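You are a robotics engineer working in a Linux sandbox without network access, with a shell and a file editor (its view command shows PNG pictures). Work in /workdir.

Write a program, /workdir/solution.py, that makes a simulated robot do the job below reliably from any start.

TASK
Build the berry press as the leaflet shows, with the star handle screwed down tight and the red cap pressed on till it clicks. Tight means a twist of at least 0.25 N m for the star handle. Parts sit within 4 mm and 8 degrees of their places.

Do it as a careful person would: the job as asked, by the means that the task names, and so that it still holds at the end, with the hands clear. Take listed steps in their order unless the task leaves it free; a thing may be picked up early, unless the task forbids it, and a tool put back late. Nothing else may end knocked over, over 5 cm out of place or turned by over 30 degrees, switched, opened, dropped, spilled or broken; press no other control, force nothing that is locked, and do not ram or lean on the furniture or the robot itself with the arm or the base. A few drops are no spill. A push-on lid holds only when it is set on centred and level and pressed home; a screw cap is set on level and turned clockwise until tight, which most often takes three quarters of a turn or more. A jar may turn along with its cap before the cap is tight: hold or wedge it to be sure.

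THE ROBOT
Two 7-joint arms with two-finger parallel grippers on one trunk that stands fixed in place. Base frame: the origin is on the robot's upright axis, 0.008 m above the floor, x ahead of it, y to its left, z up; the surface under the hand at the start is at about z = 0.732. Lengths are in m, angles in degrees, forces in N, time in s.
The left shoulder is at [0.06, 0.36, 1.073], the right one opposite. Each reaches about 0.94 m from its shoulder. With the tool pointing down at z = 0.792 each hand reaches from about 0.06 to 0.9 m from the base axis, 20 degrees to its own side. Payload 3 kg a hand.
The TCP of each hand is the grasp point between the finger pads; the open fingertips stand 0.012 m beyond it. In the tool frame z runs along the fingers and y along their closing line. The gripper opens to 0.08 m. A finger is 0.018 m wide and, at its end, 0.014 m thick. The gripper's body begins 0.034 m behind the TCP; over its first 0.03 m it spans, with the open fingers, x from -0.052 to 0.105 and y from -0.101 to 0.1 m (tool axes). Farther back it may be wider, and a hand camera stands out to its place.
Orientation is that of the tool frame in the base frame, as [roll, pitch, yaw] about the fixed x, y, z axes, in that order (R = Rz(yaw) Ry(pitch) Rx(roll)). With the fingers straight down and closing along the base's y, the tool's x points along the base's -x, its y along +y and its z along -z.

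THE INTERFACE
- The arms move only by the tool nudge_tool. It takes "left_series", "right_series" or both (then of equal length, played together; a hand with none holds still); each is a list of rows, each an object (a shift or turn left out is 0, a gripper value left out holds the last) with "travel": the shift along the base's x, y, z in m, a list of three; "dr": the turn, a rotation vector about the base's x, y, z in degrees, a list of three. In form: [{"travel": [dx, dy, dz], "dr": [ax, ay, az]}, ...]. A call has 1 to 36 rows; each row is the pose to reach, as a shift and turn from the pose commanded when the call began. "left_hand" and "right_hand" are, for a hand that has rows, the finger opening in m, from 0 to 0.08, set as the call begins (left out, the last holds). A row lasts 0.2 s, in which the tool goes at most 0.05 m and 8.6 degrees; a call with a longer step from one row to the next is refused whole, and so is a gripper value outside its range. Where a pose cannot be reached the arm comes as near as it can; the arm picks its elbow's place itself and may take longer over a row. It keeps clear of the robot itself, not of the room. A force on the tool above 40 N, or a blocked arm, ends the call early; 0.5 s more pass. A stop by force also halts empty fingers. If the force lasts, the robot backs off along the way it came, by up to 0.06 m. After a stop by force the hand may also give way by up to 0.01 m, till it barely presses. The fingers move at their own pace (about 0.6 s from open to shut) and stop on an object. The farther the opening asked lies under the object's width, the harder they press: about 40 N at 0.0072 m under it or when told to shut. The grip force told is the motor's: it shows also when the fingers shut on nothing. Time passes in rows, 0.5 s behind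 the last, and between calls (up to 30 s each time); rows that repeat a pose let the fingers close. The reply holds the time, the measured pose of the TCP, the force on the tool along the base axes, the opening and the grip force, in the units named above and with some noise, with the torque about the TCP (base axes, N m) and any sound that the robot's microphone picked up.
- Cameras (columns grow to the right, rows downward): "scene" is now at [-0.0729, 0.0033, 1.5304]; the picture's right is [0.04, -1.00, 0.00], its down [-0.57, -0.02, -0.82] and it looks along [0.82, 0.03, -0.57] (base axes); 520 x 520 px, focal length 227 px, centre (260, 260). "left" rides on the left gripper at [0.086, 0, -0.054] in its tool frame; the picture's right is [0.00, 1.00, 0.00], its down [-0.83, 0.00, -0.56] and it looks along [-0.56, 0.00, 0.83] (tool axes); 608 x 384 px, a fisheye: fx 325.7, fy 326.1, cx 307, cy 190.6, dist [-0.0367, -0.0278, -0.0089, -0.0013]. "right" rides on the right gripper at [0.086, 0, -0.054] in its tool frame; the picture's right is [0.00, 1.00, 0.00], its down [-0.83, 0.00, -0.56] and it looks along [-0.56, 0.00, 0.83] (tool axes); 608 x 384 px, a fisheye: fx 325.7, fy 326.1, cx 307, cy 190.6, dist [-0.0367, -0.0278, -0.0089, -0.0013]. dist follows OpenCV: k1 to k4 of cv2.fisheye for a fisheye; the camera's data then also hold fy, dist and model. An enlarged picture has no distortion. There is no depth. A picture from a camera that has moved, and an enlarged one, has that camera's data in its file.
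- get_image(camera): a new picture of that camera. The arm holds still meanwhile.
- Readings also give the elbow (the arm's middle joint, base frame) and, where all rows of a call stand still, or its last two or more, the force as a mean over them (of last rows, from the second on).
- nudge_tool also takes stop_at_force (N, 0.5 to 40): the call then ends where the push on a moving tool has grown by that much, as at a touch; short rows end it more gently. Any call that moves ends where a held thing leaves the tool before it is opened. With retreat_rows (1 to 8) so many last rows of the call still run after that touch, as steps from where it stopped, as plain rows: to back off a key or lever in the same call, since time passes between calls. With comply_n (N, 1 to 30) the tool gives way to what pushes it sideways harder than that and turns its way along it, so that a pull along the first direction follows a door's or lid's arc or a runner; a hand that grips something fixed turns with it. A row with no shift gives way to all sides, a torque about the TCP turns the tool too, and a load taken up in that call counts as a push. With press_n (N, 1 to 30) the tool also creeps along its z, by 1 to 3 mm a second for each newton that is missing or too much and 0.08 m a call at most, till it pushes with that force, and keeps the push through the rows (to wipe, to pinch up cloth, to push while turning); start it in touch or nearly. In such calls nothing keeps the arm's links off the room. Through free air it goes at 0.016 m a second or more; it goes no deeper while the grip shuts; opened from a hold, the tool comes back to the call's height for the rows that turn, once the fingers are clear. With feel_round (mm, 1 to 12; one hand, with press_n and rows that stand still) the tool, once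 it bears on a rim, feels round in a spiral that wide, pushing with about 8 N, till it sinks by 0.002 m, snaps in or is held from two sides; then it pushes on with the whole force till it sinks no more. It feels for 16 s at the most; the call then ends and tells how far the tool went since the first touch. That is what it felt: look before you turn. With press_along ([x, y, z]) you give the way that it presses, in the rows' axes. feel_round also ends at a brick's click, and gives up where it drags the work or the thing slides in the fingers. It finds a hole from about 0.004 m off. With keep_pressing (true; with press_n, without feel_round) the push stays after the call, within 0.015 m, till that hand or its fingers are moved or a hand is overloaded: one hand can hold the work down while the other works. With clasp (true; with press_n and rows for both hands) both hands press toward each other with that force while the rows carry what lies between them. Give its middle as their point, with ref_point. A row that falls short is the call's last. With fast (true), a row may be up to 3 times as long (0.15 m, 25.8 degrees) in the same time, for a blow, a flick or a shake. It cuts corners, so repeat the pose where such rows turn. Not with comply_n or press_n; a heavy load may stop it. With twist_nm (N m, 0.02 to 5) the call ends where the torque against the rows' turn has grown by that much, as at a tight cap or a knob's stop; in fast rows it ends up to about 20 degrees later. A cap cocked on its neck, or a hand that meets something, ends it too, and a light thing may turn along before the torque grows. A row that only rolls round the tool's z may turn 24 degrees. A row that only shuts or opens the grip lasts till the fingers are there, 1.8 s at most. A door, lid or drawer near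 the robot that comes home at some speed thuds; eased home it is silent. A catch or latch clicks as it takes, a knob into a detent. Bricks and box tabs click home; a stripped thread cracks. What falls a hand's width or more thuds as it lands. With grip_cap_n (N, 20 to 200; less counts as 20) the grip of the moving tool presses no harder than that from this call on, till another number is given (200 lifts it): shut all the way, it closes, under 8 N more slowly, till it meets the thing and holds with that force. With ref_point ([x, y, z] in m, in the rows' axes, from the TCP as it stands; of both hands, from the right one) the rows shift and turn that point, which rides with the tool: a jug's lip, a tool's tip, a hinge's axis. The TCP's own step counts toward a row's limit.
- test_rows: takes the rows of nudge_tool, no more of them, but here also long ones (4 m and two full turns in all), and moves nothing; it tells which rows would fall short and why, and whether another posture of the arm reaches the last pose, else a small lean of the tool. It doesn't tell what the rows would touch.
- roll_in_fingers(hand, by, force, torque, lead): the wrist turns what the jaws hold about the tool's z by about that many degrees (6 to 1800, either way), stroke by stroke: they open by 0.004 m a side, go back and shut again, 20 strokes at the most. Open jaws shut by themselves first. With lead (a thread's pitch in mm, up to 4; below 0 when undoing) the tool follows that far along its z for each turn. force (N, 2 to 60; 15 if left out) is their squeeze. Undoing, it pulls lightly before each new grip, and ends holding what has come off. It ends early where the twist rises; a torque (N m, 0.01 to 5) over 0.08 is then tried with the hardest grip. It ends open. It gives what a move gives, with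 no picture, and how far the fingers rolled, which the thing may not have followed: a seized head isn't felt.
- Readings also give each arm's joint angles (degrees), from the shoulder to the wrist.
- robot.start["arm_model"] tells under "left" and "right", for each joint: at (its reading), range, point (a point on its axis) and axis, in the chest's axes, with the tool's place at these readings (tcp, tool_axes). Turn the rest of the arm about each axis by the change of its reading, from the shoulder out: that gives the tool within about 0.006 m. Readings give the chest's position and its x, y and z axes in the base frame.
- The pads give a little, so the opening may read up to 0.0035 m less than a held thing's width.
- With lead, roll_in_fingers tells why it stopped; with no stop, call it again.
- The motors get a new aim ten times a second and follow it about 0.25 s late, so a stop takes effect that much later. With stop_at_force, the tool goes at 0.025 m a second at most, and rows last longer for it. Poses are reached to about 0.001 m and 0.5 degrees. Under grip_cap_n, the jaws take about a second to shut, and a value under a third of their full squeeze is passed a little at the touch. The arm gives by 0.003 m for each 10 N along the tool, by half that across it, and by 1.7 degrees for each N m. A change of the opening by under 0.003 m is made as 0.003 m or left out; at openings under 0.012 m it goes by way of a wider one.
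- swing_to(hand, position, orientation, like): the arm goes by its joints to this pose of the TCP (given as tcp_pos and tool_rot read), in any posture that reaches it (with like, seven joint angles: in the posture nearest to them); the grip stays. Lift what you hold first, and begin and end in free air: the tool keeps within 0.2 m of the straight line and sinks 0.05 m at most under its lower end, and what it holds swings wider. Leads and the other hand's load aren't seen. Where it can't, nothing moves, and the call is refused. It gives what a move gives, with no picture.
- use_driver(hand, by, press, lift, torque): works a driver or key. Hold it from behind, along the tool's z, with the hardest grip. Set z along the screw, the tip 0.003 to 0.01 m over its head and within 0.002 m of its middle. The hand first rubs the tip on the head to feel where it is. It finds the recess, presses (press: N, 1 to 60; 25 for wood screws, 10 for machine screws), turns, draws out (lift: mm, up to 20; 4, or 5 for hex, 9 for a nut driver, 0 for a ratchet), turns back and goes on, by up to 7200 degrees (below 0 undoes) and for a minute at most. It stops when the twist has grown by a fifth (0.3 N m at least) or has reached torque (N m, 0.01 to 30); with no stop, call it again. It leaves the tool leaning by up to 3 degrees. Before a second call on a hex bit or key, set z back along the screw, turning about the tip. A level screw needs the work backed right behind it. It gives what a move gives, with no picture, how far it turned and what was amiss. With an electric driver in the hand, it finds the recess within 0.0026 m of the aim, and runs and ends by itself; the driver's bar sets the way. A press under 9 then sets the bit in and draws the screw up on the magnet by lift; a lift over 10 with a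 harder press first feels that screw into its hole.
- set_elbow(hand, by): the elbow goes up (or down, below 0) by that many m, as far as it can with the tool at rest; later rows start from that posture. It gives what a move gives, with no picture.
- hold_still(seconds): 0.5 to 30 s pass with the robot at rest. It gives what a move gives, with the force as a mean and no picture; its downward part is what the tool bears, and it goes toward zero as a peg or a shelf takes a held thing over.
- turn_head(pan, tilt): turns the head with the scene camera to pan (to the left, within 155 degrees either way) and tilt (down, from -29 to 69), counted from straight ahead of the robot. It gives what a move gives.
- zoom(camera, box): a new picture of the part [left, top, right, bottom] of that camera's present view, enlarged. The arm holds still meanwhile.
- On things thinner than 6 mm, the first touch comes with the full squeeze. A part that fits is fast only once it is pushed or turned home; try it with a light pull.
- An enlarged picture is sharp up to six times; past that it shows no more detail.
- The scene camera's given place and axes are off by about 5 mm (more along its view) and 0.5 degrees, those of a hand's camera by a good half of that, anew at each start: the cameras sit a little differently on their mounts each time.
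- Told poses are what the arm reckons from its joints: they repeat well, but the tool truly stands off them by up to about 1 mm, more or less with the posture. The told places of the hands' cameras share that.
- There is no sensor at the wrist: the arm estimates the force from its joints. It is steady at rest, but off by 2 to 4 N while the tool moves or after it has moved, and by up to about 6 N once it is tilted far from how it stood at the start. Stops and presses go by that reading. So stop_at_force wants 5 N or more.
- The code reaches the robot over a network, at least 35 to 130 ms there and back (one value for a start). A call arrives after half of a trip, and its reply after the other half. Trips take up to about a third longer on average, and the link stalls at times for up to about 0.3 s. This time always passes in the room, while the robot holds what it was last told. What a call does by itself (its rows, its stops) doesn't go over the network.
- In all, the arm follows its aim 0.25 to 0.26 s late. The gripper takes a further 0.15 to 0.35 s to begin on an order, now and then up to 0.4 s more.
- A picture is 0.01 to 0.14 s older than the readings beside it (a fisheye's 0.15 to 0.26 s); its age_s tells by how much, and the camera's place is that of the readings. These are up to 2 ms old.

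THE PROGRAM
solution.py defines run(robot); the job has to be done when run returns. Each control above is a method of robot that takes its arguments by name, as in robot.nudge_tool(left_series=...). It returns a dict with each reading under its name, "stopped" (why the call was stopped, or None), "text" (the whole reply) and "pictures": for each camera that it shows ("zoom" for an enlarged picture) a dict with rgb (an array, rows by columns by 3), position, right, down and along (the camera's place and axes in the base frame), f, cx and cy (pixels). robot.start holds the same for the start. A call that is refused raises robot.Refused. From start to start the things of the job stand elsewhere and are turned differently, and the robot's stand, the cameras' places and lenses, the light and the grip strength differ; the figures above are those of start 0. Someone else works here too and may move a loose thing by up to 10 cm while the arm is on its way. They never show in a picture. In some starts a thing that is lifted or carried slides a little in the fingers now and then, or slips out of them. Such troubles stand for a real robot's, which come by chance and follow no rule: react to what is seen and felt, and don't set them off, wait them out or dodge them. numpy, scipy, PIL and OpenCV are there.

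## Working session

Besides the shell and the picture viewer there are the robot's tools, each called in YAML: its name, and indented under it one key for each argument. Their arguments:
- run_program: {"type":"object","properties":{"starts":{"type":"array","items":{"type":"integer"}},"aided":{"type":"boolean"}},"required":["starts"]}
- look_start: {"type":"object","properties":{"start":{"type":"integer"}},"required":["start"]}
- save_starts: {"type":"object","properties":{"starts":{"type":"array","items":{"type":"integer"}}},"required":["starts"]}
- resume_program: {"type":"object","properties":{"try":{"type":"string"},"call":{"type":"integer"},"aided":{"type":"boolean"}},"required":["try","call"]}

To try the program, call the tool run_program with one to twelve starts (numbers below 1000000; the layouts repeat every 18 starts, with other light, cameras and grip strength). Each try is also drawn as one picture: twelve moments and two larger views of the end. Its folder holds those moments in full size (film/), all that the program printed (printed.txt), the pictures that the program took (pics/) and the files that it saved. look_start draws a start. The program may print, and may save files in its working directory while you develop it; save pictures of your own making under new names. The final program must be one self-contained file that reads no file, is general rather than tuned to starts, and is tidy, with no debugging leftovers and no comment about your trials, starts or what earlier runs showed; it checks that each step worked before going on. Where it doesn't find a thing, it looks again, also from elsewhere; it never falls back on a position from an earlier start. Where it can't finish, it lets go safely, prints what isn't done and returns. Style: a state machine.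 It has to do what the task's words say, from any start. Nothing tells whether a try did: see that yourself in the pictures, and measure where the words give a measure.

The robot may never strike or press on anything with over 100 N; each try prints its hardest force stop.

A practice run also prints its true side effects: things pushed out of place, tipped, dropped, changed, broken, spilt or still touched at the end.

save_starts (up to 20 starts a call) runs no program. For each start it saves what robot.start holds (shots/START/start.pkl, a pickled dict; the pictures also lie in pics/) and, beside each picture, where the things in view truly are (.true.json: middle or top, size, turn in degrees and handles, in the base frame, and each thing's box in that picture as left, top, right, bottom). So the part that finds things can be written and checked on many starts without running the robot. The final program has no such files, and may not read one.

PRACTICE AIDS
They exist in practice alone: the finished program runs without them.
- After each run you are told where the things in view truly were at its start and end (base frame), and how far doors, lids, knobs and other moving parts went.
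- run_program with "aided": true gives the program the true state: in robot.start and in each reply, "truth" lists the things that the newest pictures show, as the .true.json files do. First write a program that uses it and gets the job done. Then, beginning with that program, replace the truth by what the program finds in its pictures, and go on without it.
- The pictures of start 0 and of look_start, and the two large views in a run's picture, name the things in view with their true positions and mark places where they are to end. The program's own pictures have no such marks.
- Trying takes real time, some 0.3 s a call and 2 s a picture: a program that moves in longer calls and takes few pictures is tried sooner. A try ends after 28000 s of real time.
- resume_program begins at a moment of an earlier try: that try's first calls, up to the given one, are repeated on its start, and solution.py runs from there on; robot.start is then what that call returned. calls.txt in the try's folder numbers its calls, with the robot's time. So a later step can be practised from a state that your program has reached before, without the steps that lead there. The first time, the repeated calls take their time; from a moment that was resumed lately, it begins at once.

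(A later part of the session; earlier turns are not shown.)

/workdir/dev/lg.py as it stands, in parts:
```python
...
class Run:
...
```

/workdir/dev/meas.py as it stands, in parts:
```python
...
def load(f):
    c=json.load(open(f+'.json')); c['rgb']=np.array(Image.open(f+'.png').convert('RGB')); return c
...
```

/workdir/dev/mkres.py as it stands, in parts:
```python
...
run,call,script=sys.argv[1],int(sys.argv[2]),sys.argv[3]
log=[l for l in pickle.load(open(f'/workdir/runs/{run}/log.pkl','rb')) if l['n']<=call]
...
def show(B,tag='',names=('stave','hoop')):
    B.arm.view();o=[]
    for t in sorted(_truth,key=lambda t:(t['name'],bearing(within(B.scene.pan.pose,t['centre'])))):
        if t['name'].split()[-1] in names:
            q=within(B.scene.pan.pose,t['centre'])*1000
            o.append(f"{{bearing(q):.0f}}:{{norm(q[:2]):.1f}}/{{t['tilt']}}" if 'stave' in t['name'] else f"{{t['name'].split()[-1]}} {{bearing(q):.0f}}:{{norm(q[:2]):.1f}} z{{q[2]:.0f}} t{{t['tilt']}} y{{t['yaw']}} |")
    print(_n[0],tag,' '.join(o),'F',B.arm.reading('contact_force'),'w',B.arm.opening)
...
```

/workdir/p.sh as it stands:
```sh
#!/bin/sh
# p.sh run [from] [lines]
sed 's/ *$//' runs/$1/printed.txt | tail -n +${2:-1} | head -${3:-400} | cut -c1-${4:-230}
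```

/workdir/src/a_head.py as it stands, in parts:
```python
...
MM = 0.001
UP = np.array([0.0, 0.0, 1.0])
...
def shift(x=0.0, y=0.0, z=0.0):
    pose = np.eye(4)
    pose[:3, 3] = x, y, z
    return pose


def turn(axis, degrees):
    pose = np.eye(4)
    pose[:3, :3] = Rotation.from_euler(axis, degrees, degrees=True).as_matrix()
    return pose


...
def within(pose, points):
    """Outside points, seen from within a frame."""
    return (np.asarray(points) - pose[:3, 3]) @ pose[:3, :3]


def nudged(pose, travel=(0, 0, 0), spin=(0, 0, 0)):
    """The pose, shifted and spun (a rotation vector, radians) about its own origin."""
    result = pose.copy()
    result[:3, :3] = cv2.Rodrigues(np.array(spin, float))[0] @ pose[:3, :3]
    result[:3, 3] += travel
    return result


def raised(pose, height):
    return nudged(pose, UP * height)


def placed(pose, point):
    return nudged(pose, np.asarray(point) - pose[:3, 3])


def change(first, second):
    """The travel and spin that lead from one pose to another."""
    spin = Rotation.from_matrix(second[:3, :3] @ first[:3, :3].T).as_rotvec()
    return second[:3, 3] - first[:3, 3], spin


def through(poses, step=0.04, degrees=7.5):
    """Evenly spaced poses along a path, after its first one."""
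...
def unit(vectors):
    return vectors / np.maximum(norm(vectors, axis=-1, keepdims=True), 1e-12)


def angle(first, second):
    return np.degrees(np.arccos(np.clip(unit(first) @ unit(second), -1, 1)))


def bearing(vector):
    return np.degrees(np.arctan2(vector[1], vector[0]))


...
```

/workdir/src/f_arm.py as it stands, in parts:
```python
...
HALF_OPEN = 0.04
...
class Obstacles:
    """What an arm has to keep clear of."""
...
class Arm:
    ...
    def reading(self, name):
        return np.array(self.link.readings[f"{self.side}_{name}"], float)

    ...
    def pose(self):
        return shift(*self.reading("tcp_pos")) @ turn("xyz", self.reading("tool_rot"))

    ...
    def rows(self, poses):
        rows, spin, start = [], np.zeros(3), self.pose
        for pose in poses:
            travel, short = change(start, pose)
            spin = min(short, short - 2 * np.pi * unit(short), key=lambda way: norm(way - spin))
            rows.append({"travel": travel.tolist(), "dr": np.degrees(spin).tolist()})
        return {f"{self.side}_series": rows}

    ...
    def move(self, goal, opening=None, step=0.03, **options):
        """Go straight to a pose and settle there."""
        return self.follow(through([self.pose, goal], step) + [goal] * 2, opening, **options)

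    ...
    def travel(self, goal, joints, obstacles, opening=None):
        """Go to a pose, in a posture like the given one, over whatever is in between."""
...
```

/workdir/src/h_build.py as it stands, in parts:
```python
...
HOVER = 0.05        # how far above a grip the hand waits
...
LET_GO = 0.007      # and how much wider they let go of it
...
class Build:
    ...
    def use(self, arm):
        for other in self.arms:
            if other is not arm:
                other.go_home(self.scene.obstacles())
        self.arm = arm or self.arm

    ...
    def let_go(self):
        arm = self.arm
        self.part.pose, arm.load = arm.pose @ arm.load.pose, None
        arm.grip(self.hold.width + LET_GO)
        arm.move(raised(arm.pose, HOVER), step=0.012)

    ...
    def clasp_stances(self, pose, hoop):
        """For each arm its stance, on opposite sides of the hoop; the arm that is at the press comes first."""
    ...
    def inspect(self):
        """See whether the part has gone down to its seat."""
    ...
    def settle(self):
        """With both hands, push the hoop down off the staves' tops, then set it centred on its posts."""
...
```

View /workdir/a.png

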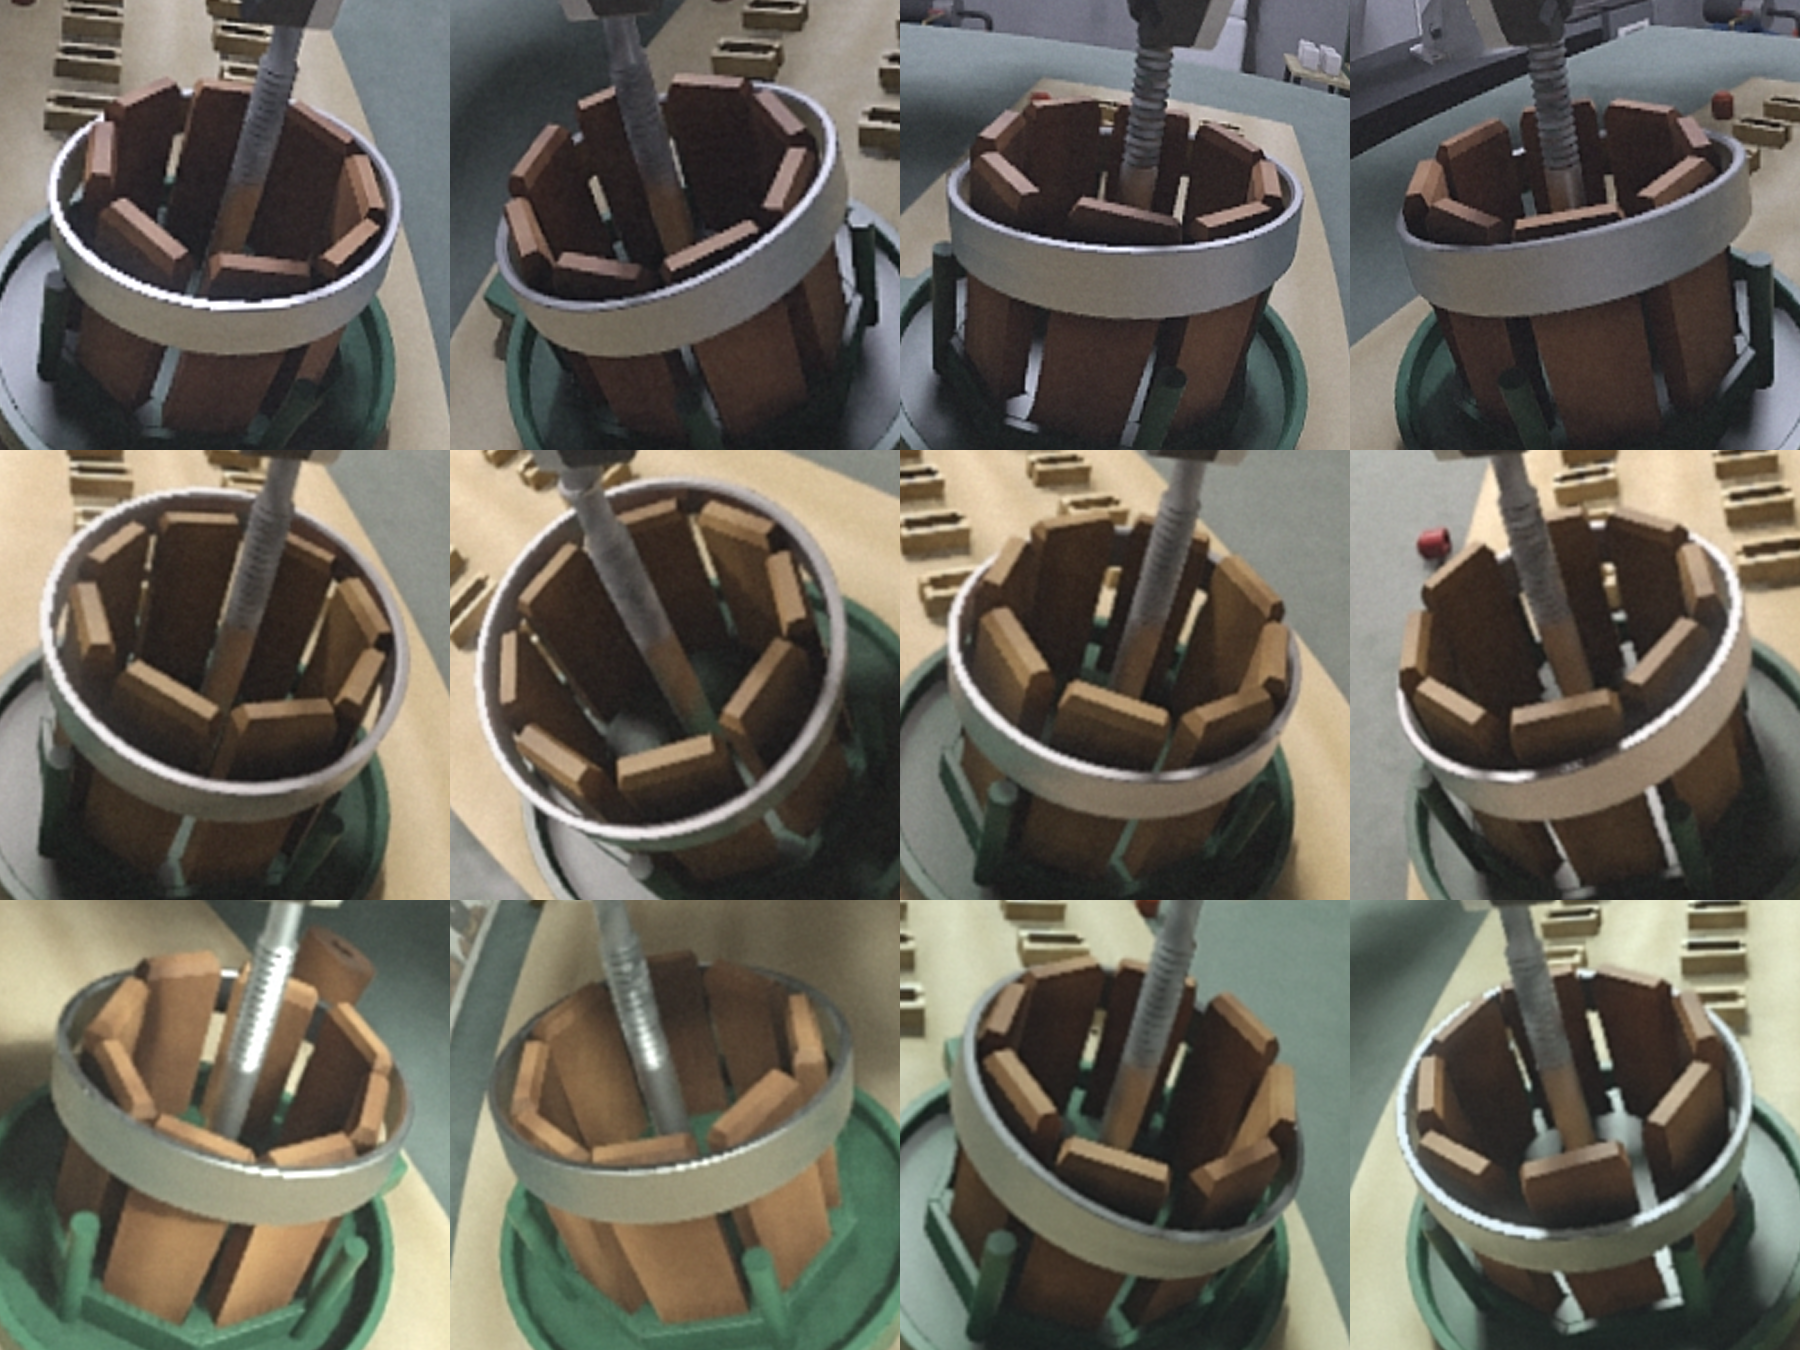

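```bash
cd /workdir && cat dev/mkres.py dev/x1.py; sed -n '278,310p' runs/028_start108/calls.txt | cut -c1-170; cat > dev/v2.py <<'E'
from lg import *
for r,ns in (('028_start108',(280,289,306,374)),('028_start118',(274,283,301,352)),('028_start120',(273,282,300,)),('028_start119',(288,297,348,))):
    R=Run(r)
    for n in ns:
        l=R.log[n];T=l['truth'];P=[t for t in T if 'pan' in t['name']][0]
        pan=shift(*P['centre'])@turn('z',P['yaw'])@shift(0,.012,-.085)
        o=[]
        for t in T:
            q=within(pan,t['centre'])*1000
            if 'stave' in t['name']: 
                b=round(bearing(q)/45)*45;u=within(turn('z',b),q)
                o.append((b%360,f"{b%360}:{u[0]:.1f},{u[1]:.1f},{u[2]:.1f}/{t['tilt']}"))
            if 'hoop' in t['name']: h=f"hoop d{norm(q[:2]):.1f} dir {bearing(q)%360:.0f} z{q[2]:.1f} tilt {t['tilt']}"
        print(r,n,h,' '.join(x[1] for x in sorted(o)))
print(T[0],[t for t in T if 'hoop' in t['name']],[t for t in T if 'stave' in t['name']][0])
E
cd dev; python v2.py
```

```text
"""mkres.py RUN CALL script.py : solution.py = src + debug + state at that call + script (defines go(B))"""
import sys,pickle,glob,base64
run,call,script=sys.argv[1],int(sys.argv[2]),sys.argv[3]
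log=[l for l in pickle.load(open(f'/workdir/runs/{run}/log.pkl','rb')) if l['n']<=call]
st=dict(log[-1]);st['mounts']={l['cam']:l['mount'] for l in log};st.pop('truth');st.pop('pic')
st['mounts']={**log[0].get('mounts',{}),**st['mounts']}
s=''.join(open(f).read() for f in sorted(glob.glob('/workdir/src/[a-h]_*.py')))+open('/workdir/dev/debug.py').read()
s+=f'''
import base64
_S=pickle.loads(base64.b64decode({base64.b64encode(pickle.dumps(st))!r}))
def show(B,tag='',names=('stave','hoop')):
    B.arm.view();o=[]
    for t in sorted(_truth,key=lambda t:(t['name'],bearing(within(B.scene.pan.pose,t['centre'])))):
        if t['name'].split()[-1] in names:
            q=within(B.scene.pan.pose,t['centre'])*1000
            o.append(f"{{bearing(q):.0f}}:{{norm(q[:2]):.1f}}/{{t['tilt']}}" if 'stave' in t['name'] else f"{{t['name'].split()[-1]}} {{bearing(q):.0f}}:{{norm(q[:2]):.1f}} z{{q[2]:.0f}} t{{t['tilt']}} y{{t['yaw']}} |")
    print(_n[0],tag,' '.join(o),'F',B.arm.reading('contact_force'),'w',B.arm.opening)
def run(robot):
    global _B
    robot.start.setdefault('arm_model',None)
    B=_B=Build(robot);S=B.scene;_n[0]={call}
    S.pan.pose=_S['pan'];S.bench.pose=S.rack.pose=_S['bench'];S.mount.pose=_S['mounts']['scene']
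    if _S.get('leaflet') is not None: S.bench.shape=Shape(BOARD,TABLE,Block(_S['leaflet']))
    for a in B.arms:
        a.mount.pose=_S['mounts'][a.side]
        if a.side==_S['cam']: B.arm=a
    for p,q in zip(S.parts,_S['parts']):
        p.pose=q
        if q is not None:
            seat=min(p.kind.seats,key=lambda s:norm(carry(S.pan.pose,s[:3,3])-p.place))
            if norm((carry(S.pan.pose,seat[:3,3])-p.place)[:2])<.012: p.seat,p.mounted=seat,True
    if _S['part'] is not None: B.part=S.parts[_S['part']]
    if _S['load'] is not None:
        B.arm.load=Thing(B.part.shape,_S['load']);B.hold=Hold(inv(_S['load']),B.part.kind.holds[0].width,0)
    B.fallback=B.find
    try: go(B)
    except Exception: print(traceback.format_exc())
    if _log: _log[0]['mounts']=_S['mounts']
    pickle.dump(_log,open('log.pkl','wb'));pickle.dump(_fits,open('fits.pkl','wb'))
    print(' '*2500)
def states(B,state,until=()):
    B.survey=state
    for u in until: setattr(B,u,lambda:None)
    B.run()
'''+open(script).read()
open('/workdir/solution.py','w').write(s)
def go(B):
    show(B,'held');B.let_go();show(B,'open')
    B.inspect();B.settle();show(B,'settled')
    states(B,B.next_part);show(B,'end')
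278 431.5 s nudge_tool
279 431.6 s get_image
280 433.2 s nudge_tool
281 435.0 s nudge_tool
282 436.8 s nudge_tool
283 438.7 s nudge_tool
284 438.9 s test_rows
285 441.5 s nudge_tool
286 441.5 s get_image
287 441.7 s test_rows
288 443.9 s nudge_tool
289 443.9 s get_image
290 445.0 s test_rows
291 451.1 s nudge_tool
292 453.5 s nudge_tool
293 453.6 s test_rows
294 458.5 s nudge_tool
295 460.9 s nudge_tool
296 465.6 s nudge_tool
297 467.6 s nudge_tool
298 469.5 s nudge_tool
299 469.6 s test_rows
300 474.4 s nudge_tool
301 474.6 s test_rows
302 476.5 s nudge_tool
303 476.6 s get_image
304 476.8 s test_rows
305 479.0 s nudge_tool
306 479.0 s get_image
307 479.9 s test_rows
308 482.5 s nudge_tool
309 484.8 s nudge_tool
310 484.9 s test_rowsTraceback (most recent call last):
  File "/workdir/dev/v2.py", line 5, in <module>
    l=R.log[n];T=l['truth'];P=[t for t in T if 'pan' in t['name']][0]
      ~~~~~^^^
KeyError: 280
```

```bash
cd /workdir/dev && sed -i 's/(280,/(279,/;s/(274,/(273,/;s/(273,282/(272,282/;s/(288,/(287,/' v2.py && python v2.py
```

```text
028_start108 279 hoop d3.7 dir 302 z124.0 tilt 4 0:46.4,-0.8,57.0/0 45:45.7,-0.7,57.0/0 90:46.3,-0.1,57.0/0 135:46.1,-0.1,57.0/0 180:46.0,0.1,57.0/0 225:46.0,0.3,57.0/0 270:46.1,-0.6,57.0/0 315:45.6,-0.3,57.0/0
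028_start108 289 hoop d5.0 dir 255 z100.0 tilt 3 0:45.4,-0.7,58.0/1 45:43.6,0.3,58.0/3 90:44.3,0.1,58.0/3 135:44.7,0.1,58.0/3 180:47.0,0.0,57.0/0 225:46.0,0.3,57.0/0 270:46.1,-0.6,57.0/0 315:45.6,-0.3,57.0/0
028_start108 306 hoop d5.4 dir 220 z84.0 tilt 10 0:43.4,-0.5,58.0/4 45:43.6,0.3,58.0/4 90:43.3,0.2,58.0/4 135:44.7,0.1,58.0/3 180:45.0,0.2,58.0/3 225:46.0,0.3,57.0/0 270:46.1,-0.6,57.0/0 315:45.6,-0.3,58.0/1
028_start108 374 hoop d4.0 dir 221 z84.0 tilt 10 0:43.5,0.5,58.0/4 45:43.6,0.3,58.0/3 90:44.3,0.1,58.0/3 135:44.7,0.1,58.0/3 180:45.0,0.2,58.0/3 225:46.0,0.3,57.0/0 270:46.1,-0.6,57.0/0 315:45.6,-0.3,57.0/0
028_start118 273 hoop d1.4 dir 176 z120.0 tilt 0 0:45.7,-0.4,57.0/0 45:45.8,0.0,57.0/0 90:46.1,1.0,57.0/0 135:46.3,-0.1,57.0/0 180:46.5,0.6,57.0/0 225:45.6,0.2,57.0/0 270:46.0,-0.8,57.0/0 315:45.7,-0.5,57.0/0
028_start118 283 hoop d5.3 dir 142 z104.0 tilt 3 0:44.7,0.7,57.0/2 45:45.8,0.0,57.0/0 90:46.1,1.0,57.0/0 135:46.3,-0.1,57.0/0 180:46.5,0.6,57.0/0 225:46.2,-0.6,57.0/0 270:44.0,-0.7,57.0/3 315:43.6,0.3,57.0/3
028_start118 301 hoop d3.1 dir 137 z90.0 tilt 11 0:45.7,0.6,57.0/1 45:45.8,0.0,57.0/0 90:46.1,1.0,57.0/0 135:47.0,0.6,57.0/0 180:46.5,0.6,57.0/0 225:44.8,-0.5,57.0/2 270:43.1,0.4,57.0/5 315:43.6,0.3,57.0/3
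028_start118 352 hoop d4.0 dir 92 z79.0 tilt 5 0:45.7,0.6,57.0/1 45:45.8,0.0,57.0/0 90:46.1,1.0,57.0/0 135:47.0,0.6,57.0/0 180:45.5,0.6,57.0/1 225:44.8,-0.5,57.0/3 270:44.1,0.3,57.0/3 315:44.3,-0.4,57.0/3
028_start120 272 hoop d0.6 dir 3 z120.0 tilt 1 0:46.6,0.6,57.0/0 45:46.4,0.5,57.0/0 90:46.0,0.0,57.0/0 135:46.3,-0.2,57.0/0 180:45.5,-0.4,57.0/0 225:45.6,-0.1,57.0/0 270:45.0,1.2,57.0/0 315:45.7,0.6,57.0/0
028_start120 282 hoop d5.0 dir 85 z104.0 tilt 3 0:46.6,0.6,57.0/0 45:46.4,0.5,57.0/0 90:46.0,0.0,57.0/0 135:46.3,-0.2,57.0/0 180:45.5,-0.4,57.0/0 225:44.9,-0.9,57.0/1 270:44.0,1.1,57.0/3 315:44.3,0.5,57.0/3
028_start120 300 hoop d5.0 dir 338 z87.0 tilt 9 0:46.6,0.6,57.0/0 45:45.0,0.5,57.0/3 90:44.0,-0.0,57.0/5 135:44.2,-1.0,57.0/4 180:43.5,-1.5,57.0/4 225:42.8,-0.2,57.0/3 270:46.0,1.2,57.0/0 315:44.3,0.5,57.0/3
028_start119 287 hoop d0.4 dir 305 z121.0 tilt 1 0:46.1,-0.8,57.0/0 45:46.0,-0.6,57.0/0 90:45.6,-0.7,57.0/0 135:45.7,-0.2,57.0/0 180:46.0,0.8,57.0/0 225:46.2,0.1,57.0/0 270:46.2,-0.3,57.0/0 315:46.5,-0.3,57.0/0
028_start119 297 hoop d5.0 dir 138 z85.0 tilt 8 0:44.2,-0.1,58.0/3 45:46.0,-0.6,57.0/1 90:45.9,0.3,57.0/0 135:46.7,0.2,57.0/0 180:46.0,0.8,57.0/0 225:43.9,0.2,57.0/3 270:43.9,-0.5,57.0/3 315:44.2,-0.2,57.0/4
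028_start119 348 hoop d3.2 dir 125 z82.0 tilt 8 0:43.9,-1.0,57.0/3 45:46.0,-0.6,57.0/0 90:45.9,0.3,57.0/0 135:46.7,0.2,57.0/0 180:46.0,0.8,57.0/0 225:44.8,0.6,57.0/3 270:44.3,0.5,57.0/3 315:44.2,-0.2,57.0/3
{'name': 'berry press pan', 'centre': [0.669, -0.024, 0.824], 'size': [0.168, 0.192, 0.17], 'yaw': -159.0, 'tilt': 0, 'foot_top_z': [0.739, 0.909]} [{'name': 'basket hoop', 'centre': [0.676, -0.037, 0.821], 'size': [0.116, 0.116, 0.018], 'yaw': 99.0, 'tilt': 8, 'foot_top_z': [0.802, 0.84]}] {'name': 'oak stave', 'centre': [0.716, -0.018, 0.796], 'size': [0.009, 0.029, 0.09], 'yaw': -159.0, 'tilt': 0, 'foot_top_z': [0.751, 0.841]}
```

```bash
cd /workdir && cat > dev/x1.py <<'E'
def go(B):
    a=B.arm;S=B.scene;hoop=B.part
    q=within(S.pan.pose,a.pose[:3,3])*1000;print('tool',bearing(q),norm(q[:2]),q[2])
    show(B,'held')
    hoop.pose,a.load=a.pose@a.load.pose,None
    a.grip(B.hold.width+LET_GO);show(B,'open')
    for h in (3,3,4,40):
        a.move(raised(a.pose,h*MM),step=.012);show(B,'up%d'%h)
    B.link.call('hold_still',seconds=10);show(B,'wait')
    B.inspect()
    def work(hoop,stages):
        start=stages[0][0];T={}
        for arm,stance in B.clasp_stances(start,hoop).items():
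            grip=inv(start)@stance.tool
            T[arm]=tools=[pose@nudged(grip,gap*MM*unit(grip[:3,3]*[1,1,0])) for pose,gap in stages]
            things=S.things()+[o.hand for o in B.arms if o is not arm]
            arm.travel(raised(tools[0],HOVER),stance.joints,Obstacles(S.bench,things),HALF_OPEN)
            arm.move(tools[0],step=.008)
            q=within(S.pan.pose,arm.pose[:3,3])*1000;print('tool',bearing(q),norm(q[:2]),q[2],angle(arm.pose[:3,2],-UP))
        show(B,'start');print([x.reading('contact_force') for x in B.arms])
        for i in range(1,len(stages)):
            series={}
            for arm in B.arms: series|=arm.rows([nudged(arm.pose,*np.multiply(change(T[arm][i-1],T[arm][i]),min(r/6,1))) for r in range(1,9)])
            B.link.call('nudge_tool',**series);show(B,'st%d'%i);print([(x.reading('contact_force'),change(T[x][i],x.pose)[0]*1000) for x in B.arms])
        for arm in B.arms: arm.move(raised(arm.pose,HOVER),step=.012)
        show(B,'lifted')
        B.use(B.arm)
    B.work_both_hands=work
    n=[0];am=B.hoop_is_amiss
    def amiss(): n[0]+=1;return am() and n[0]<3
    B.hoop_is_amiss=amiss
    B.settle()
E
python dev/mkres.py 028_start108 281 dev/x1.py
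```

```text
(no output)
```

resume_program:
  try: "runs/028_start108"
  call: 281
  aided: true

```text
start 108: the program ran to its end; ended at 530 s after 67 calls; force stops 0; side effects: none; picture: runs/029_start108/film.png
truly, at the start (base frame, m): berry press pan middle [0.654, 0.003, 0.826], turned -84.0 degrees; oak stave middle [0.695, 0.153, 0.786], turned -84.0 degrees; oak stave middle [0.69, 0.205, 0.786], turned -84.0 degrees; oak stave middle [0.685, 0.257, 0.786], turned -84.0 degrees; oak stave middle [0.679, 0.308, 0.786], turned -84.0 degrees; oak stave middle [0.596, 0.143, 0.786], turned -84.0 degrees; oak stave middle [0.591, 0.195, 0.786], turned -84.0 degrees; oak stave middle [0.585, 0.246, 0.786], turned -84.0 degrees; oak stave middle [0.58, 0.298, 0.786], turned -84.0 degrees; basket hoop middle [0.734, -0.169, 0.75], turned -84.0 degrees; pressing plate middle [0.742, -0.358, 0.762], turned -84.0 degrees; spacer block middle [0.625, -0.408, 0.76], turned 82.0 degrees; thrust washer middle [0.616, -0.198, 0.746], turned 47.0 degrees; star handle middle [0.586, -0.315, 0.753], turned 3.0 degrees; spindle cap middle [0.532, 0.273, 0.751], turned -131.0 degrees; press parts board middle [0.661, 0.004, 0.744], turned -84.0 degrees
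truly, at the end (base frame, m): berry press pan middle [0.654, 0.003, 0.826], turned -84.0 degrees; oak stave middle [0.62, 0.0, 0.798], turned -174.0 degrees; oak stave middle [0.694, 0.039, 0.799], turned -129.0 degrees; oak stave middle [0.662, 0.048, 0.799], turned 96.0 degrees; oak stave middle [0.63, 0.033, 0.798], turned -39.0 degrees; oak stave middle [0.71, 0.009, 0.799], turned 6.0 degrees; oak stave middle [0.637, -0.03, 0.799], turned 51.0 degrees; oak stave middle [0.7, -0.023, 0.799], turned -39.0 degrees; oak stave middle [0.671, -0.039, 0.799], turned 96.0 degrees; basket hoop middle [0.663, 0.008, 0.823], turned -80.0 degrees; pressing plate middle [0.742, -0.358, 0.762], turned -84.0 degrees; spacer block middle [0.625, -0.409, 0.76], turned 82.0 degrees; thrust washer middle [0.616, -0.198, 0.746], turned 47.0 degrees; star handle middle [0.586, -0.315, 0.753], turned 3.0 degrees; spindle cap middle [0.532, 0.273, 0.751], turned -131.0 degrees; press parts board middle [0.661, 0.004, 0.744], turned -84.0 degrees
```

```bash
cd /workdir && ./p.sh 029_start108
```

```text
tool -70.12770263458978 55.649021128291274 119.12719639469792
282 held hoop -33:1.5 z108 t4 y-78.0 | -136:45.7/0 -92:44.8/0 -45:44.1/0 1:45.6/0 46:46.1/0 91:46.7/0 136:47.0/0 179:46.9/0 F [1.2 0.  0.5] w 0.0037
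284 open hoop -126:5.4 z95 t8 y-80.0 | -136:45.7/0 -92:44.8/0 -44:42.7/3 3:42.8/3 47:44.6/4 92:44.7/4 134:44.0/5 179:47.8/0 F [0.3 1.  1.3] w 0.0118
286 up3 hoop -126:5.4 z95 t8 y-80.0 | -136:45.7/0 -92:44.8/0 -44:42.7/3 3:42.8/3 47:44.6/4 92:44.7/4 134:44.0/5 179:47.8/0 F [1.4 1.5 1.7] w 0.0118
288 up3 hoop -126:5.4 z95 t8 y-80.0 | -136:45.7/0 -92:44.8/0 -44:42.7/3 3:42.8/3 47:44.6/4 92:44.7/4 134:44.0/5 179:47.8/0 F [-0.2  1.1  1.2] w 0.0118
290 up4 hoop -126:5.4 z95 t8 y-80.0 | -136:45.7/0 -92:44.8/0 -44:42.7/3 3:42.8/3 47:44.6/4 92:44.7/4 134:44.0/5 179:47.8/0 F [ 1.3 -0.2 -0.5] w 0.0118
292 up40 hoop -126:5.4 z95 t8 y-80.0 | -136:45.7/0 -92:44.8/0 -44:42.7/3 3:42.8/3 47:44.6/4 92:44.7/4 134:44.0/5 179:47.8/0 F [1.4 0.9 1.4] w 0.0118
294 wait hoop -126:5.4 z95 t8 y-80.0 | -136:45.7/0 -92:44.8/0 -44:42.7/3 3:42.8/3 47:44.6/4 92:44.7/4 134:44.0/5 179:47.8/0 F [1.2 0.6 1.2] w 0.0118
453.5 # 294 INSPECT hoop r [ 27  32  -8 103  63  65  51] w 0.0118 cpu 1
      misfit [ 1.4 31.3  0.2]
      #300 fit pan v2 q0.67 moved [ 1. -0.  0.] [ 0.   0.  -0.1] tilt 0/0 err [-0.2 -0.9  0.3]
      #300 fit hoop v2 q0.92 moved [-6.6  1.2 10.8] [ 0.4 -9.2  0. ] tilt 9/8 err [-0.6 -1.6  0.5]
      misfit [ 6.4 20.2  9.4]
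458.8 # 300 SETTLE hoop r [ 24  33 -11 103  62  69  48] w 0.08 cpu 2
      misfit [ 6.4 20.2  9.4]
tool -13.53857987828572 61.22657311311343 125.7847535618351 15.618175242471965
tool -178.35550942999612 63.970572479815246 126.49039083483169 15.154736625170832
307 start hoop -121:6.3 z95 t8 y-80.0 | -135:46.5/0 -92:45.8/0 -45:43.3/3 1:42.6/3 46:43.8/4 92:43.7/4 135:43.4/5 180:48.0/0 F [1.  1.6 0.9] w 0.04
[array([0. , 1.6, 1. ]), array([1. , 1.6, 0.9])]
309 st1 hoop -121:6.3 z95 t8 y-80.0 | -135:46.5/0 -92:45.8/0 -45:43.3/3 1:42.6/3 46:43.8/4 92:43.7/4 135:43.4/5 180:48.0/0 F [1.2 0.2 0.4] w 0.04
[(array([-0.1,  0.8,  1.3]), array([0.1, 0.3, 0.2])), (array([1.2, 0.2, 0.4]), array([0.1, 0.2, 0.3]))]
311 st2 hoop -129:3.2 z85 t10 y-81.0 | -135:46.5/0 -92:45.8/0 -45:43.3/3 1:44.6/1 46:43.8/3 92:44.7/3 135:44.8/4 179:44.9/3 F [ 0.6 -0.1  4.3] w 0.04
[(array([2.6, 2.8, 2.8]), array([0.5, 1.2, 1.1])), (array([ 0.6, -0.1,  4.3]), array([0. , 0.4, 1.7]))]
313 st3 hoop -132:4.6 z85 t10 y-81.0 | -135:46.5/0 -92:45.8/0 -45:43.3/3 1:43.6/2 46:43.8/3 92:44.7/3 137:45.0/4 179:44.9/3 F [ 0.8 -0.7  1.4] w 0.04
[(array([-0.5,  0.3,  0.9]), array([0.3, 0.5, 0.7])), (array([ 0.8, -0.7,  1.4]), array([-0.3,  0.9, -0.3]))]
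316 lifted hoop -132:4.6 z85 t10 y-81.0 | -135:46.5/0 -92:45.8/0 -45:43.3/3 1:43.6/2 46:43.8/3 92:44.7/3 137:45.0/4 179:44.9/3 F [ 1.2 -0.1 -1.4] w 0.04
      #324 fit pan v2 q0.62 moved [ 1.   0.3 -0. ] [-0.   0.   0.3] tilt 0/0 err [ 0.8 -0.7  0.3]
      #324 fit hoop v2 q0.87 moved [-2.6  1.4  6.5] [ -1.6 -11.4  -0. ] tilt 12/10 err [ 2.1 -1.1 -3.2]
      misfit [ 2.9  6.5 11.5]
      misfit [ 2.9  6.5 11.5]
tool -10.413781831342511 59.99337471812179 113.99823134580241 15.42139095780697
tool 178.14592236638975 64.35328693016837 110.10392220899935 17.92267276243521
331 start hoop -124:5.3 z85 t10 y-81.0 | -180:44.7/3 -135:47.1/0 -92:46.9/0 -47:44.1/3 -0:43.7/2 45:43.2/3 91:43.6/3 138:44.2/4 F [-0.4  2.1 -0.9] w 0.04
[array([-1.1,  1.9,  1.2]), array([-0.4,  2.1, -0.9])]
333 st1 hoop -152:6.6 z82 t10 y-81.0 | -180:44.7/3 -135:47.1/0 -92:46.9/0 -47:44.1/3 -0:42.7/4 46:42.5/4 92:42.6/4 137:44.8/3 F [1.7 0.1 1.8] w 0.04
[(array([0.4, 1.5, 1.6]), array([ 0.6, -0.1,  0.1])), (array([1.7, 0.1, 1.8]), array([-0.3,  0.5,  0.1]))]
335 st2 hoop -155:5.3 z82 t9 y-80.0 | -180:44.7/3 -135:47.1/0 -92:46.9/0 -47:44.1/3 -0:42.7/3 46:42.5/4 91:43.6/3 137:44.8/2 F [-0.1  0.8 -0.7] w 0.04
[(array([-0.8,  1.2,  1. ]), array([0.3, 0.3, 0.6])), (array([-0.1,  0.8, -0.7]), array([-0.1,  0.1,  0.1]))]
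337 st3 hoop -146:5.8 z82 t9 y-80.0 | -180:44.7/3 -135:47.1/0 -92:46.9/0 -47:44.8/3 -0:42.7/3 46:42.5/4 91:43.6/3 137:44.8/2 F [-0.5  1.  -0.5] w 0.04
[(array([-0.1,  0.6,  0.3]), array([ 0.1, -0. , -0.6])), (array([-0.5,  1. , -0.5]), array([ 0.4,  0.6, -0.3]))]
340 lifted hoop -146:5.8 z82 t9 y-80.0 | -180:44.7/3 -135:47.1/0 -92:46.9/0 -47:44.8/3 -0:42.7/3 46:42.5/4 91:43.6/3 137:44.8/2 F [ 0.2  0.2 -1.3] w 0.04
      #348 fit pan v2 q0.64 moved [0.  0.2 0. ] [-0.   0.   0.1] tilt 0/0 err [ 0.8 -0.6  0.3]
      #348 fit hoop v2 q0.91 moved [-2.1  2.8  5.8] [-3.7 -9.2 -0. ] tilt 10/9 err [ 1.6 -1.6 -0.8]
      misfit [3.5 5.8 9.9]
      misfit [3.5 5.8 9.9]
```

```bash
cd /workdir && cat > dev/x1.py <<'E'
def go(B):
    a=B.arm;S=B.scene;hoop=B.part
    B.let_go();show(B,'open')
    B.inspect()
    seat=S.pan.pose@hoop.seat
    start=askew=nudged(placed(seat, hoop.place), spin=np.cross(UP, hoop.pose[:3, 2]) * np.sign(hoop.pose[2, 2]))
    G={}
    for arm,stance in B.clasp_stances(start,hoop).items():
        G[arm]=grip=inv(start)@stance.tool
        t=start@nudged(grip,6*MM*unit(grip[:3,3]*[1,1,0]))
        things=S.things()+[o.hand for o in B.arms if o is not arm]
        arm.travel(raised(t,HOVER),stance.joints,Obstacles(S.bench,things),HALF_OPEN)
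        arm.move(t,step=.008)
        q=within(S.pan.pose,arm.pose[:3,3])*1000;print('tool',bearing(q),norm(q[:2]),q[2],angle(arm.pose[:3,2],-UP))
    def rep(tag):
        show(B,tag);print([(x.reading('contact_force'),change(start@G[x],x.pose)[0]*1000) for x in B.arms])
    rep('start')
    def step(d):
        series={}
        for arm in B.arms: series|=arm.rows([nudged(arm.pose,d*MM*start[:3,:3]@unit(G[arm][:3,3]*[1,1,0]))]*4)
        B.link.call('nudge_tool',**series)
    g=6
    for d in (-6,-2,-1,-1,-1,-1,12):
        step(d);g+=d;rep('gap %d'%g)
    rows=[]
    lev=placed(seat,[*seat[:2,3],askew[2,3]])
    for p in [askew]*8+through([askew,lev],.001,2)+through([lev,raised(seat,-2*MM)],.002)+[raised(seat,-2*MM)]*2:
        t,s=change(askew,p);rows.append(dict(travel=t.tolist(),dr=np.degrees(s).tolist()))
    r=B.link.call('nudge_tool',left_series=rows,right_series=rows,clasp=True,press_n=10,ref_point=(hoop.place-B.arms[1].pose[:3,3]).tolist())
    print(r['text']);start=seat
    rep('clasped');step(8);rep('free')
    for arm in B.arms: arm.move(raised(arm.pose,HOVER),step=.012)
    show(B,'lifted')
E
python dev/mkres.py 028_start108 281 dev/x1.py
```

```text
(no output)
```

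resume_program:
  try: "runs/028_start108"
  call: 281
  aided: true

```text
start 108: the program ran to its end; ended at 485 s after 38 calls; force stops 0; side effects: none; picture: runs/030_start108/film.png
truly, at the start (base frame, m): berry press pan middle [0.654, 0.003, 0.826], turned -84.0 degrees; oak stave middle [0.695, 0.153, 0.786], turned -84.0 degrees; oak stave middle [0.69, 0.205, 0.786], turned -84.0 degrees; oak stave middle [0.685, 0.257, 0.786], turned -84.0 degrees; oak stave middle [0.679, 0.308, 0.786], turned -84.0 degrees; oak stave middle [0.596, 0.143, 0.786], turned -84.0 degrees; oak stave middle [0.591, 0.195, 0.786], turned -84.0 degrees; oak stave middle [0.585, 0.246, 0.786], turned -84.0 degrees; oak stave middle [0.58, 0.298, 0.786], turned -84.0 degrees; basket hoop middle [0.734, -0.169, 0.75], turned -84.0 degrees; pressing plate middle [0.742, -0.358, 0.762], turned -84.0 degrees; spacer block middle [0.625, -0.408, 0.76], turned 82.0 degrees; thrust washer middle [0.616, -0.198, 0.746], turned 47.0 degrees; star handle middle [0.586, -0.315, 0.753], turned 3.0 degrees; spindle cap middle [0.532, 0.273, 0.751], turned -131.0 degrees; press parts board middle [0.661, 0.004, 0.744], turned -84.0 degrees
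truly, at the end (base frame, m): berry press pan middle [0.654, 0.003, 0.826], turned -84.0 degrees; oak stave middle [0.62, 0.0, 0.798], turned -174.0 degrees; oak stave middle [0.695, 0.04, 0.799], turned -129.0 degrees; oak stave middle [0.662, 0.048, 0.799], turned 96.0 degrees; oak stave middle [0.631, 0.032, 0.799], turned -39.0 degrees; oak stave middle [0.71, 0.009, 0.799], turned 6.0 degrees; oak stave middle [0.638, -0.03, 0.799], turned 51.0 degrees; oak stave middle [0.7, -0.022, 0.8], turned -39.0 degrees; oak stave middle [0.67, -0.039, 0.799], turned 96.0 degrees; basket hoop middle [0.662, 0.006, 0.825], turned -76.0 degrees; pressing plate middle [0.742, -0.358, 0.762], turned -84.0 degrees; spacer block middle [0.625, -0.409, 0.76], turned 82.0 degrees; thrust washer middle [0.616, -0.198, 0.746], turned 47.0 degrees; star handle middle [0.586, -0.315, 0.753], turned 3.0 degrees; spindle cap middle [0.532, 0.273, 0.751], turned -131.0 degrees; press parts board middle [0.661, 0.004, 0.744], turned -84.0 degrees
```

```bash
cd /workdir && ./p.sh 030_start108
```

```text
284 open hoop -126:5.4 z96 t7 y-80.0 | -136:45.7/0 -92:44.8/0 -45:45.5/1 1:42.6/3 48:44.0/3 92:44.7/4 135:44.8/5 179:47.8/0 F [2.6 0.9 1.4] w 0.0118
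438.9 # 284 INSPECT hoop r [ 27  32  -8 103  63  65  51] w 0.0118 cpu 0
      misfit [ 1.4 31.3  0.2]
      #290 fit pan v2 q0.69 moved [ 1.2 -0.4 -0. ] [ 0.   0.  -0.1] tilt 0/0 err [-0.1 -1.3  0.2]
      #290 fit hoop v2 q0.92 moved [-6.3  0.9 11.7] [ 0.6 -8.8  0. ] tilt 9/7 err [-0.3 -1.8  0.4]
      misfit [ 6.2 21.1  8.9]
tool 18.2370356935192 66.76511046411672 111.24727599422697 10.873928454995259
tool -151.44228220866378 75.57180498200081 101.65339951791036 17.841319699889684
298 start hoop -123:6.6 z96 t7 y-80.0 | -180:48.3/0 -136:46.8/0 -92:45.9/0 -46:45.9/1 -0:42.1/3 47:42.9/3 92:43.6/4 137:44.4/5 F [0.9 0.7 1.7] w 0.04
[(array([-1.1,  1.7,  1.4]), array([-2.5,  5. , -0.7])), (array([0.9, 0.7, 1.7]), array([ 2.3, -5.6,  0. ]))]
300 gap 0 hoop -115:6.2 z94 t8 y-79.0 | -180:48.3/0 -136:46.8/0 -92:45.9/0 -46:44.5/1 -0:42.1/4 47:42.9/3 92:44.6/3 136:45.8/3 F [ 1.2 -1.8 -0.6] w 0.04
[(array([-1.1,  3.3, -0.3]), array([-0. ,  0.2, -0.2])), (array([ 1.2, -1.8, -0.6]), array([ 0.2, -0.5, -0.7]))]
302 gap -2 hoop -119:5.3 z94 t9 y-79.0 | -180:48.3/0 -136:46.8/0 -92:45.9/0 -45:45.3/0 -0:42.1/4 47:42.9/3 92:44.6/3 136:45.8/3 F [ 4.6 -4.  -1. ] w 0.0403
[(array([-4.6,  7.5,  0.2]), array([ 0.4, -0.2, -0.7])), (array([ 4.6, -4. , -1. ]), array([ 0.2, -0.3, -0.4]))]
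304 gap -3 hoop -108:4.9 z94 t9 y-79.0 | -180:47.3/0 -136:46.8/0 -92:45.9/0 -46:44.5/0 -0:44.1/1 47:42.9/3 92:44.6/3 136:45.8/3 F [ 5.6 -5.  -0.7] w 0.0403
[(array([-5.6,  8.1, -0.2]), array([ 1.1, -0.8, -0.6])), (array([ 5.6, -5. , -0.7]), array([ 0.2, -0.7,  0. ]))]
306 gap -4 hoop -119:5.3 z94 t9 y-79.0 | -180:47.3/0 -136:46.8/0 -92:45.9/0 -46:44.5/0 -0:44.1/1 47:42.9/3 92:44.6/3 136:45.8/3 F [ 6.  -7.  -0.5] w 0.0403
[(array([-6.4, 10.1, -0.6]), array([ 1.2, -0.6, -1.1])), (array([ 6. , -7. , -0.5]), array([ 0.5, -0.5, -0.3]))]
308 gap -5 hoop -108:4.9 z94 t9 y-79.0 | -180:47.3/0 -136:46.8/0 -92:45.9/0 -46:44.5/0 -0:45.1/0 47:42.9/3 92:44.6/3 136:45.8/3 F [ 7.2 -7.8 -0.2] w 0.0403
[(array([-7.1, 11.3, -0.5]), array([ 1.3, -0.9, -0.8])), (array([ 7.2, -7.8, -0.2]), array([ 0.5, -0.8, -0.3]))]
310 gap -6 hoop -108:4.9 z93 t9 y-79.0 | -180:47.3/0 -136:46.8/0 -92:45.9/0 -46:44.5/0 -0:44.1/1 47:42.9/3 92:44.6/3 136:45.8/3 F [ 8.3 -9.2  0.1] w 0.0403
[(array([-8.3, 13.6,  0. ]), array([ 1.4, -0.8, -1.2])), (array([ 8.3, -9.2,  0.1]), array([ 0.4, -0.6, -0.3]))]
312 gap 6 hoop -147:7.8 z91 t10 y-79.0 | -180:47.3/0 -136:46.8/0 -92:45.9/0 -45:43.9/1 -0:42.1/4 46:42.1/4 92:43.6/4 136:45.8/3 F [0.9 0.2 0.1] w 0.04
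[(array([-1.1,  2.1,  0.5]), array([-2.3,  5. ,  0. ])), (array([0.9, 0.2, 0.1]), array([ 2.6, -5. , -0.5]))]
time_s: 479.8
left_tcp_pos: [0.6396, 0.05, 0.8399]
left_tool_rot: [179.5, 12.3, 119.7]
left_contact_force: [-12.3, 10.1, 27.6]
left_mean force: [-13.65, 11.61, 27.12]
left_torque: [0.17, -0.03, -0.26]
left_width: 0.0406
left_grip_force: 3.5
left_joint angles: [19.5, 33.8, 8.3, 110.9, 4.5, 25.2, -38.1]
left_elbow: [0.286, 0.2671, 1.2899]
right_tcp_pos: [0.6923, -0.0435, 0.8252]
right_tool_rot: [180.0, 11.7, -60.3]
right_contact_force: [3.6, -3.5, 2.9]
right_mean force: [3.69, -3.87, 2.84]
right_torque: [0.11, -0.02, 0.06]
right_width: 0.04
right_grip_force: 0.8
right_joint angles: [22.3, 46.5, 2.6, 86.2, 13.0, 49.3, -104.3]
right_elbow: [0.323, -0.2481, 1.2312]
left joints allow a turn about the tool's z of: [210.0, -40.0]
right joints allow a turn about the tool's z of: [80.0, -130.0]
chest position: [-0.001, 0.0001, 1.0731]
chest axes: [[1.0, 0.0, 0.0008], [0.0, 1.0, -0.0001], [-0.0008, 0.0001, 1.0]]
head pan, tilt: [-6.5, 35.9]
314 clasped hoop -160:11.2 z85 t9 y-78.0 | -136:44.6/3 -92:45.9/0 -49:42.3/5 0:40.1/8 50:40.3/8 95:43.9/5 136:47.2/0 179:45.2/3 F [ 3.6 -3.5  2.9] w 0.04
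[(array([-12.3,  10.1,  27.6]), array([ 6.4, -9.3, 12.8])), (array([ 3.6, -3.5,  2.9]), array([-6.1,  9.9, -1.9]))]
316 free hoop -160:11.2 z85 t10 y-78.0 | -136:45.4/3 -92:45.9/0 -49:42.3/5 -1:40.1/8 50:40.3/8 95:43.9/6 136:47.2/0 179:45.2/3 F [ 1.2  0.5 -1.6] w 0.04
[(array([ 1.5, -5.1, 20.8]), array([ 5.9, -9.2, 12.8])), (array([ 1.2,  0.5, -1.6]), array([-3.6,  4.3, -3.3]))]
319 lifted hoop -134:4.9 z84 t9 y-76.0 | -136:45.4/3 -92:45.9/0 -46:43.1/3 -0:42.1/3 48:42.3/5 92:44.6/4 136:47.2/1 179:45.2/3 F [-0.3  0.9  0.9] w 0.04
```

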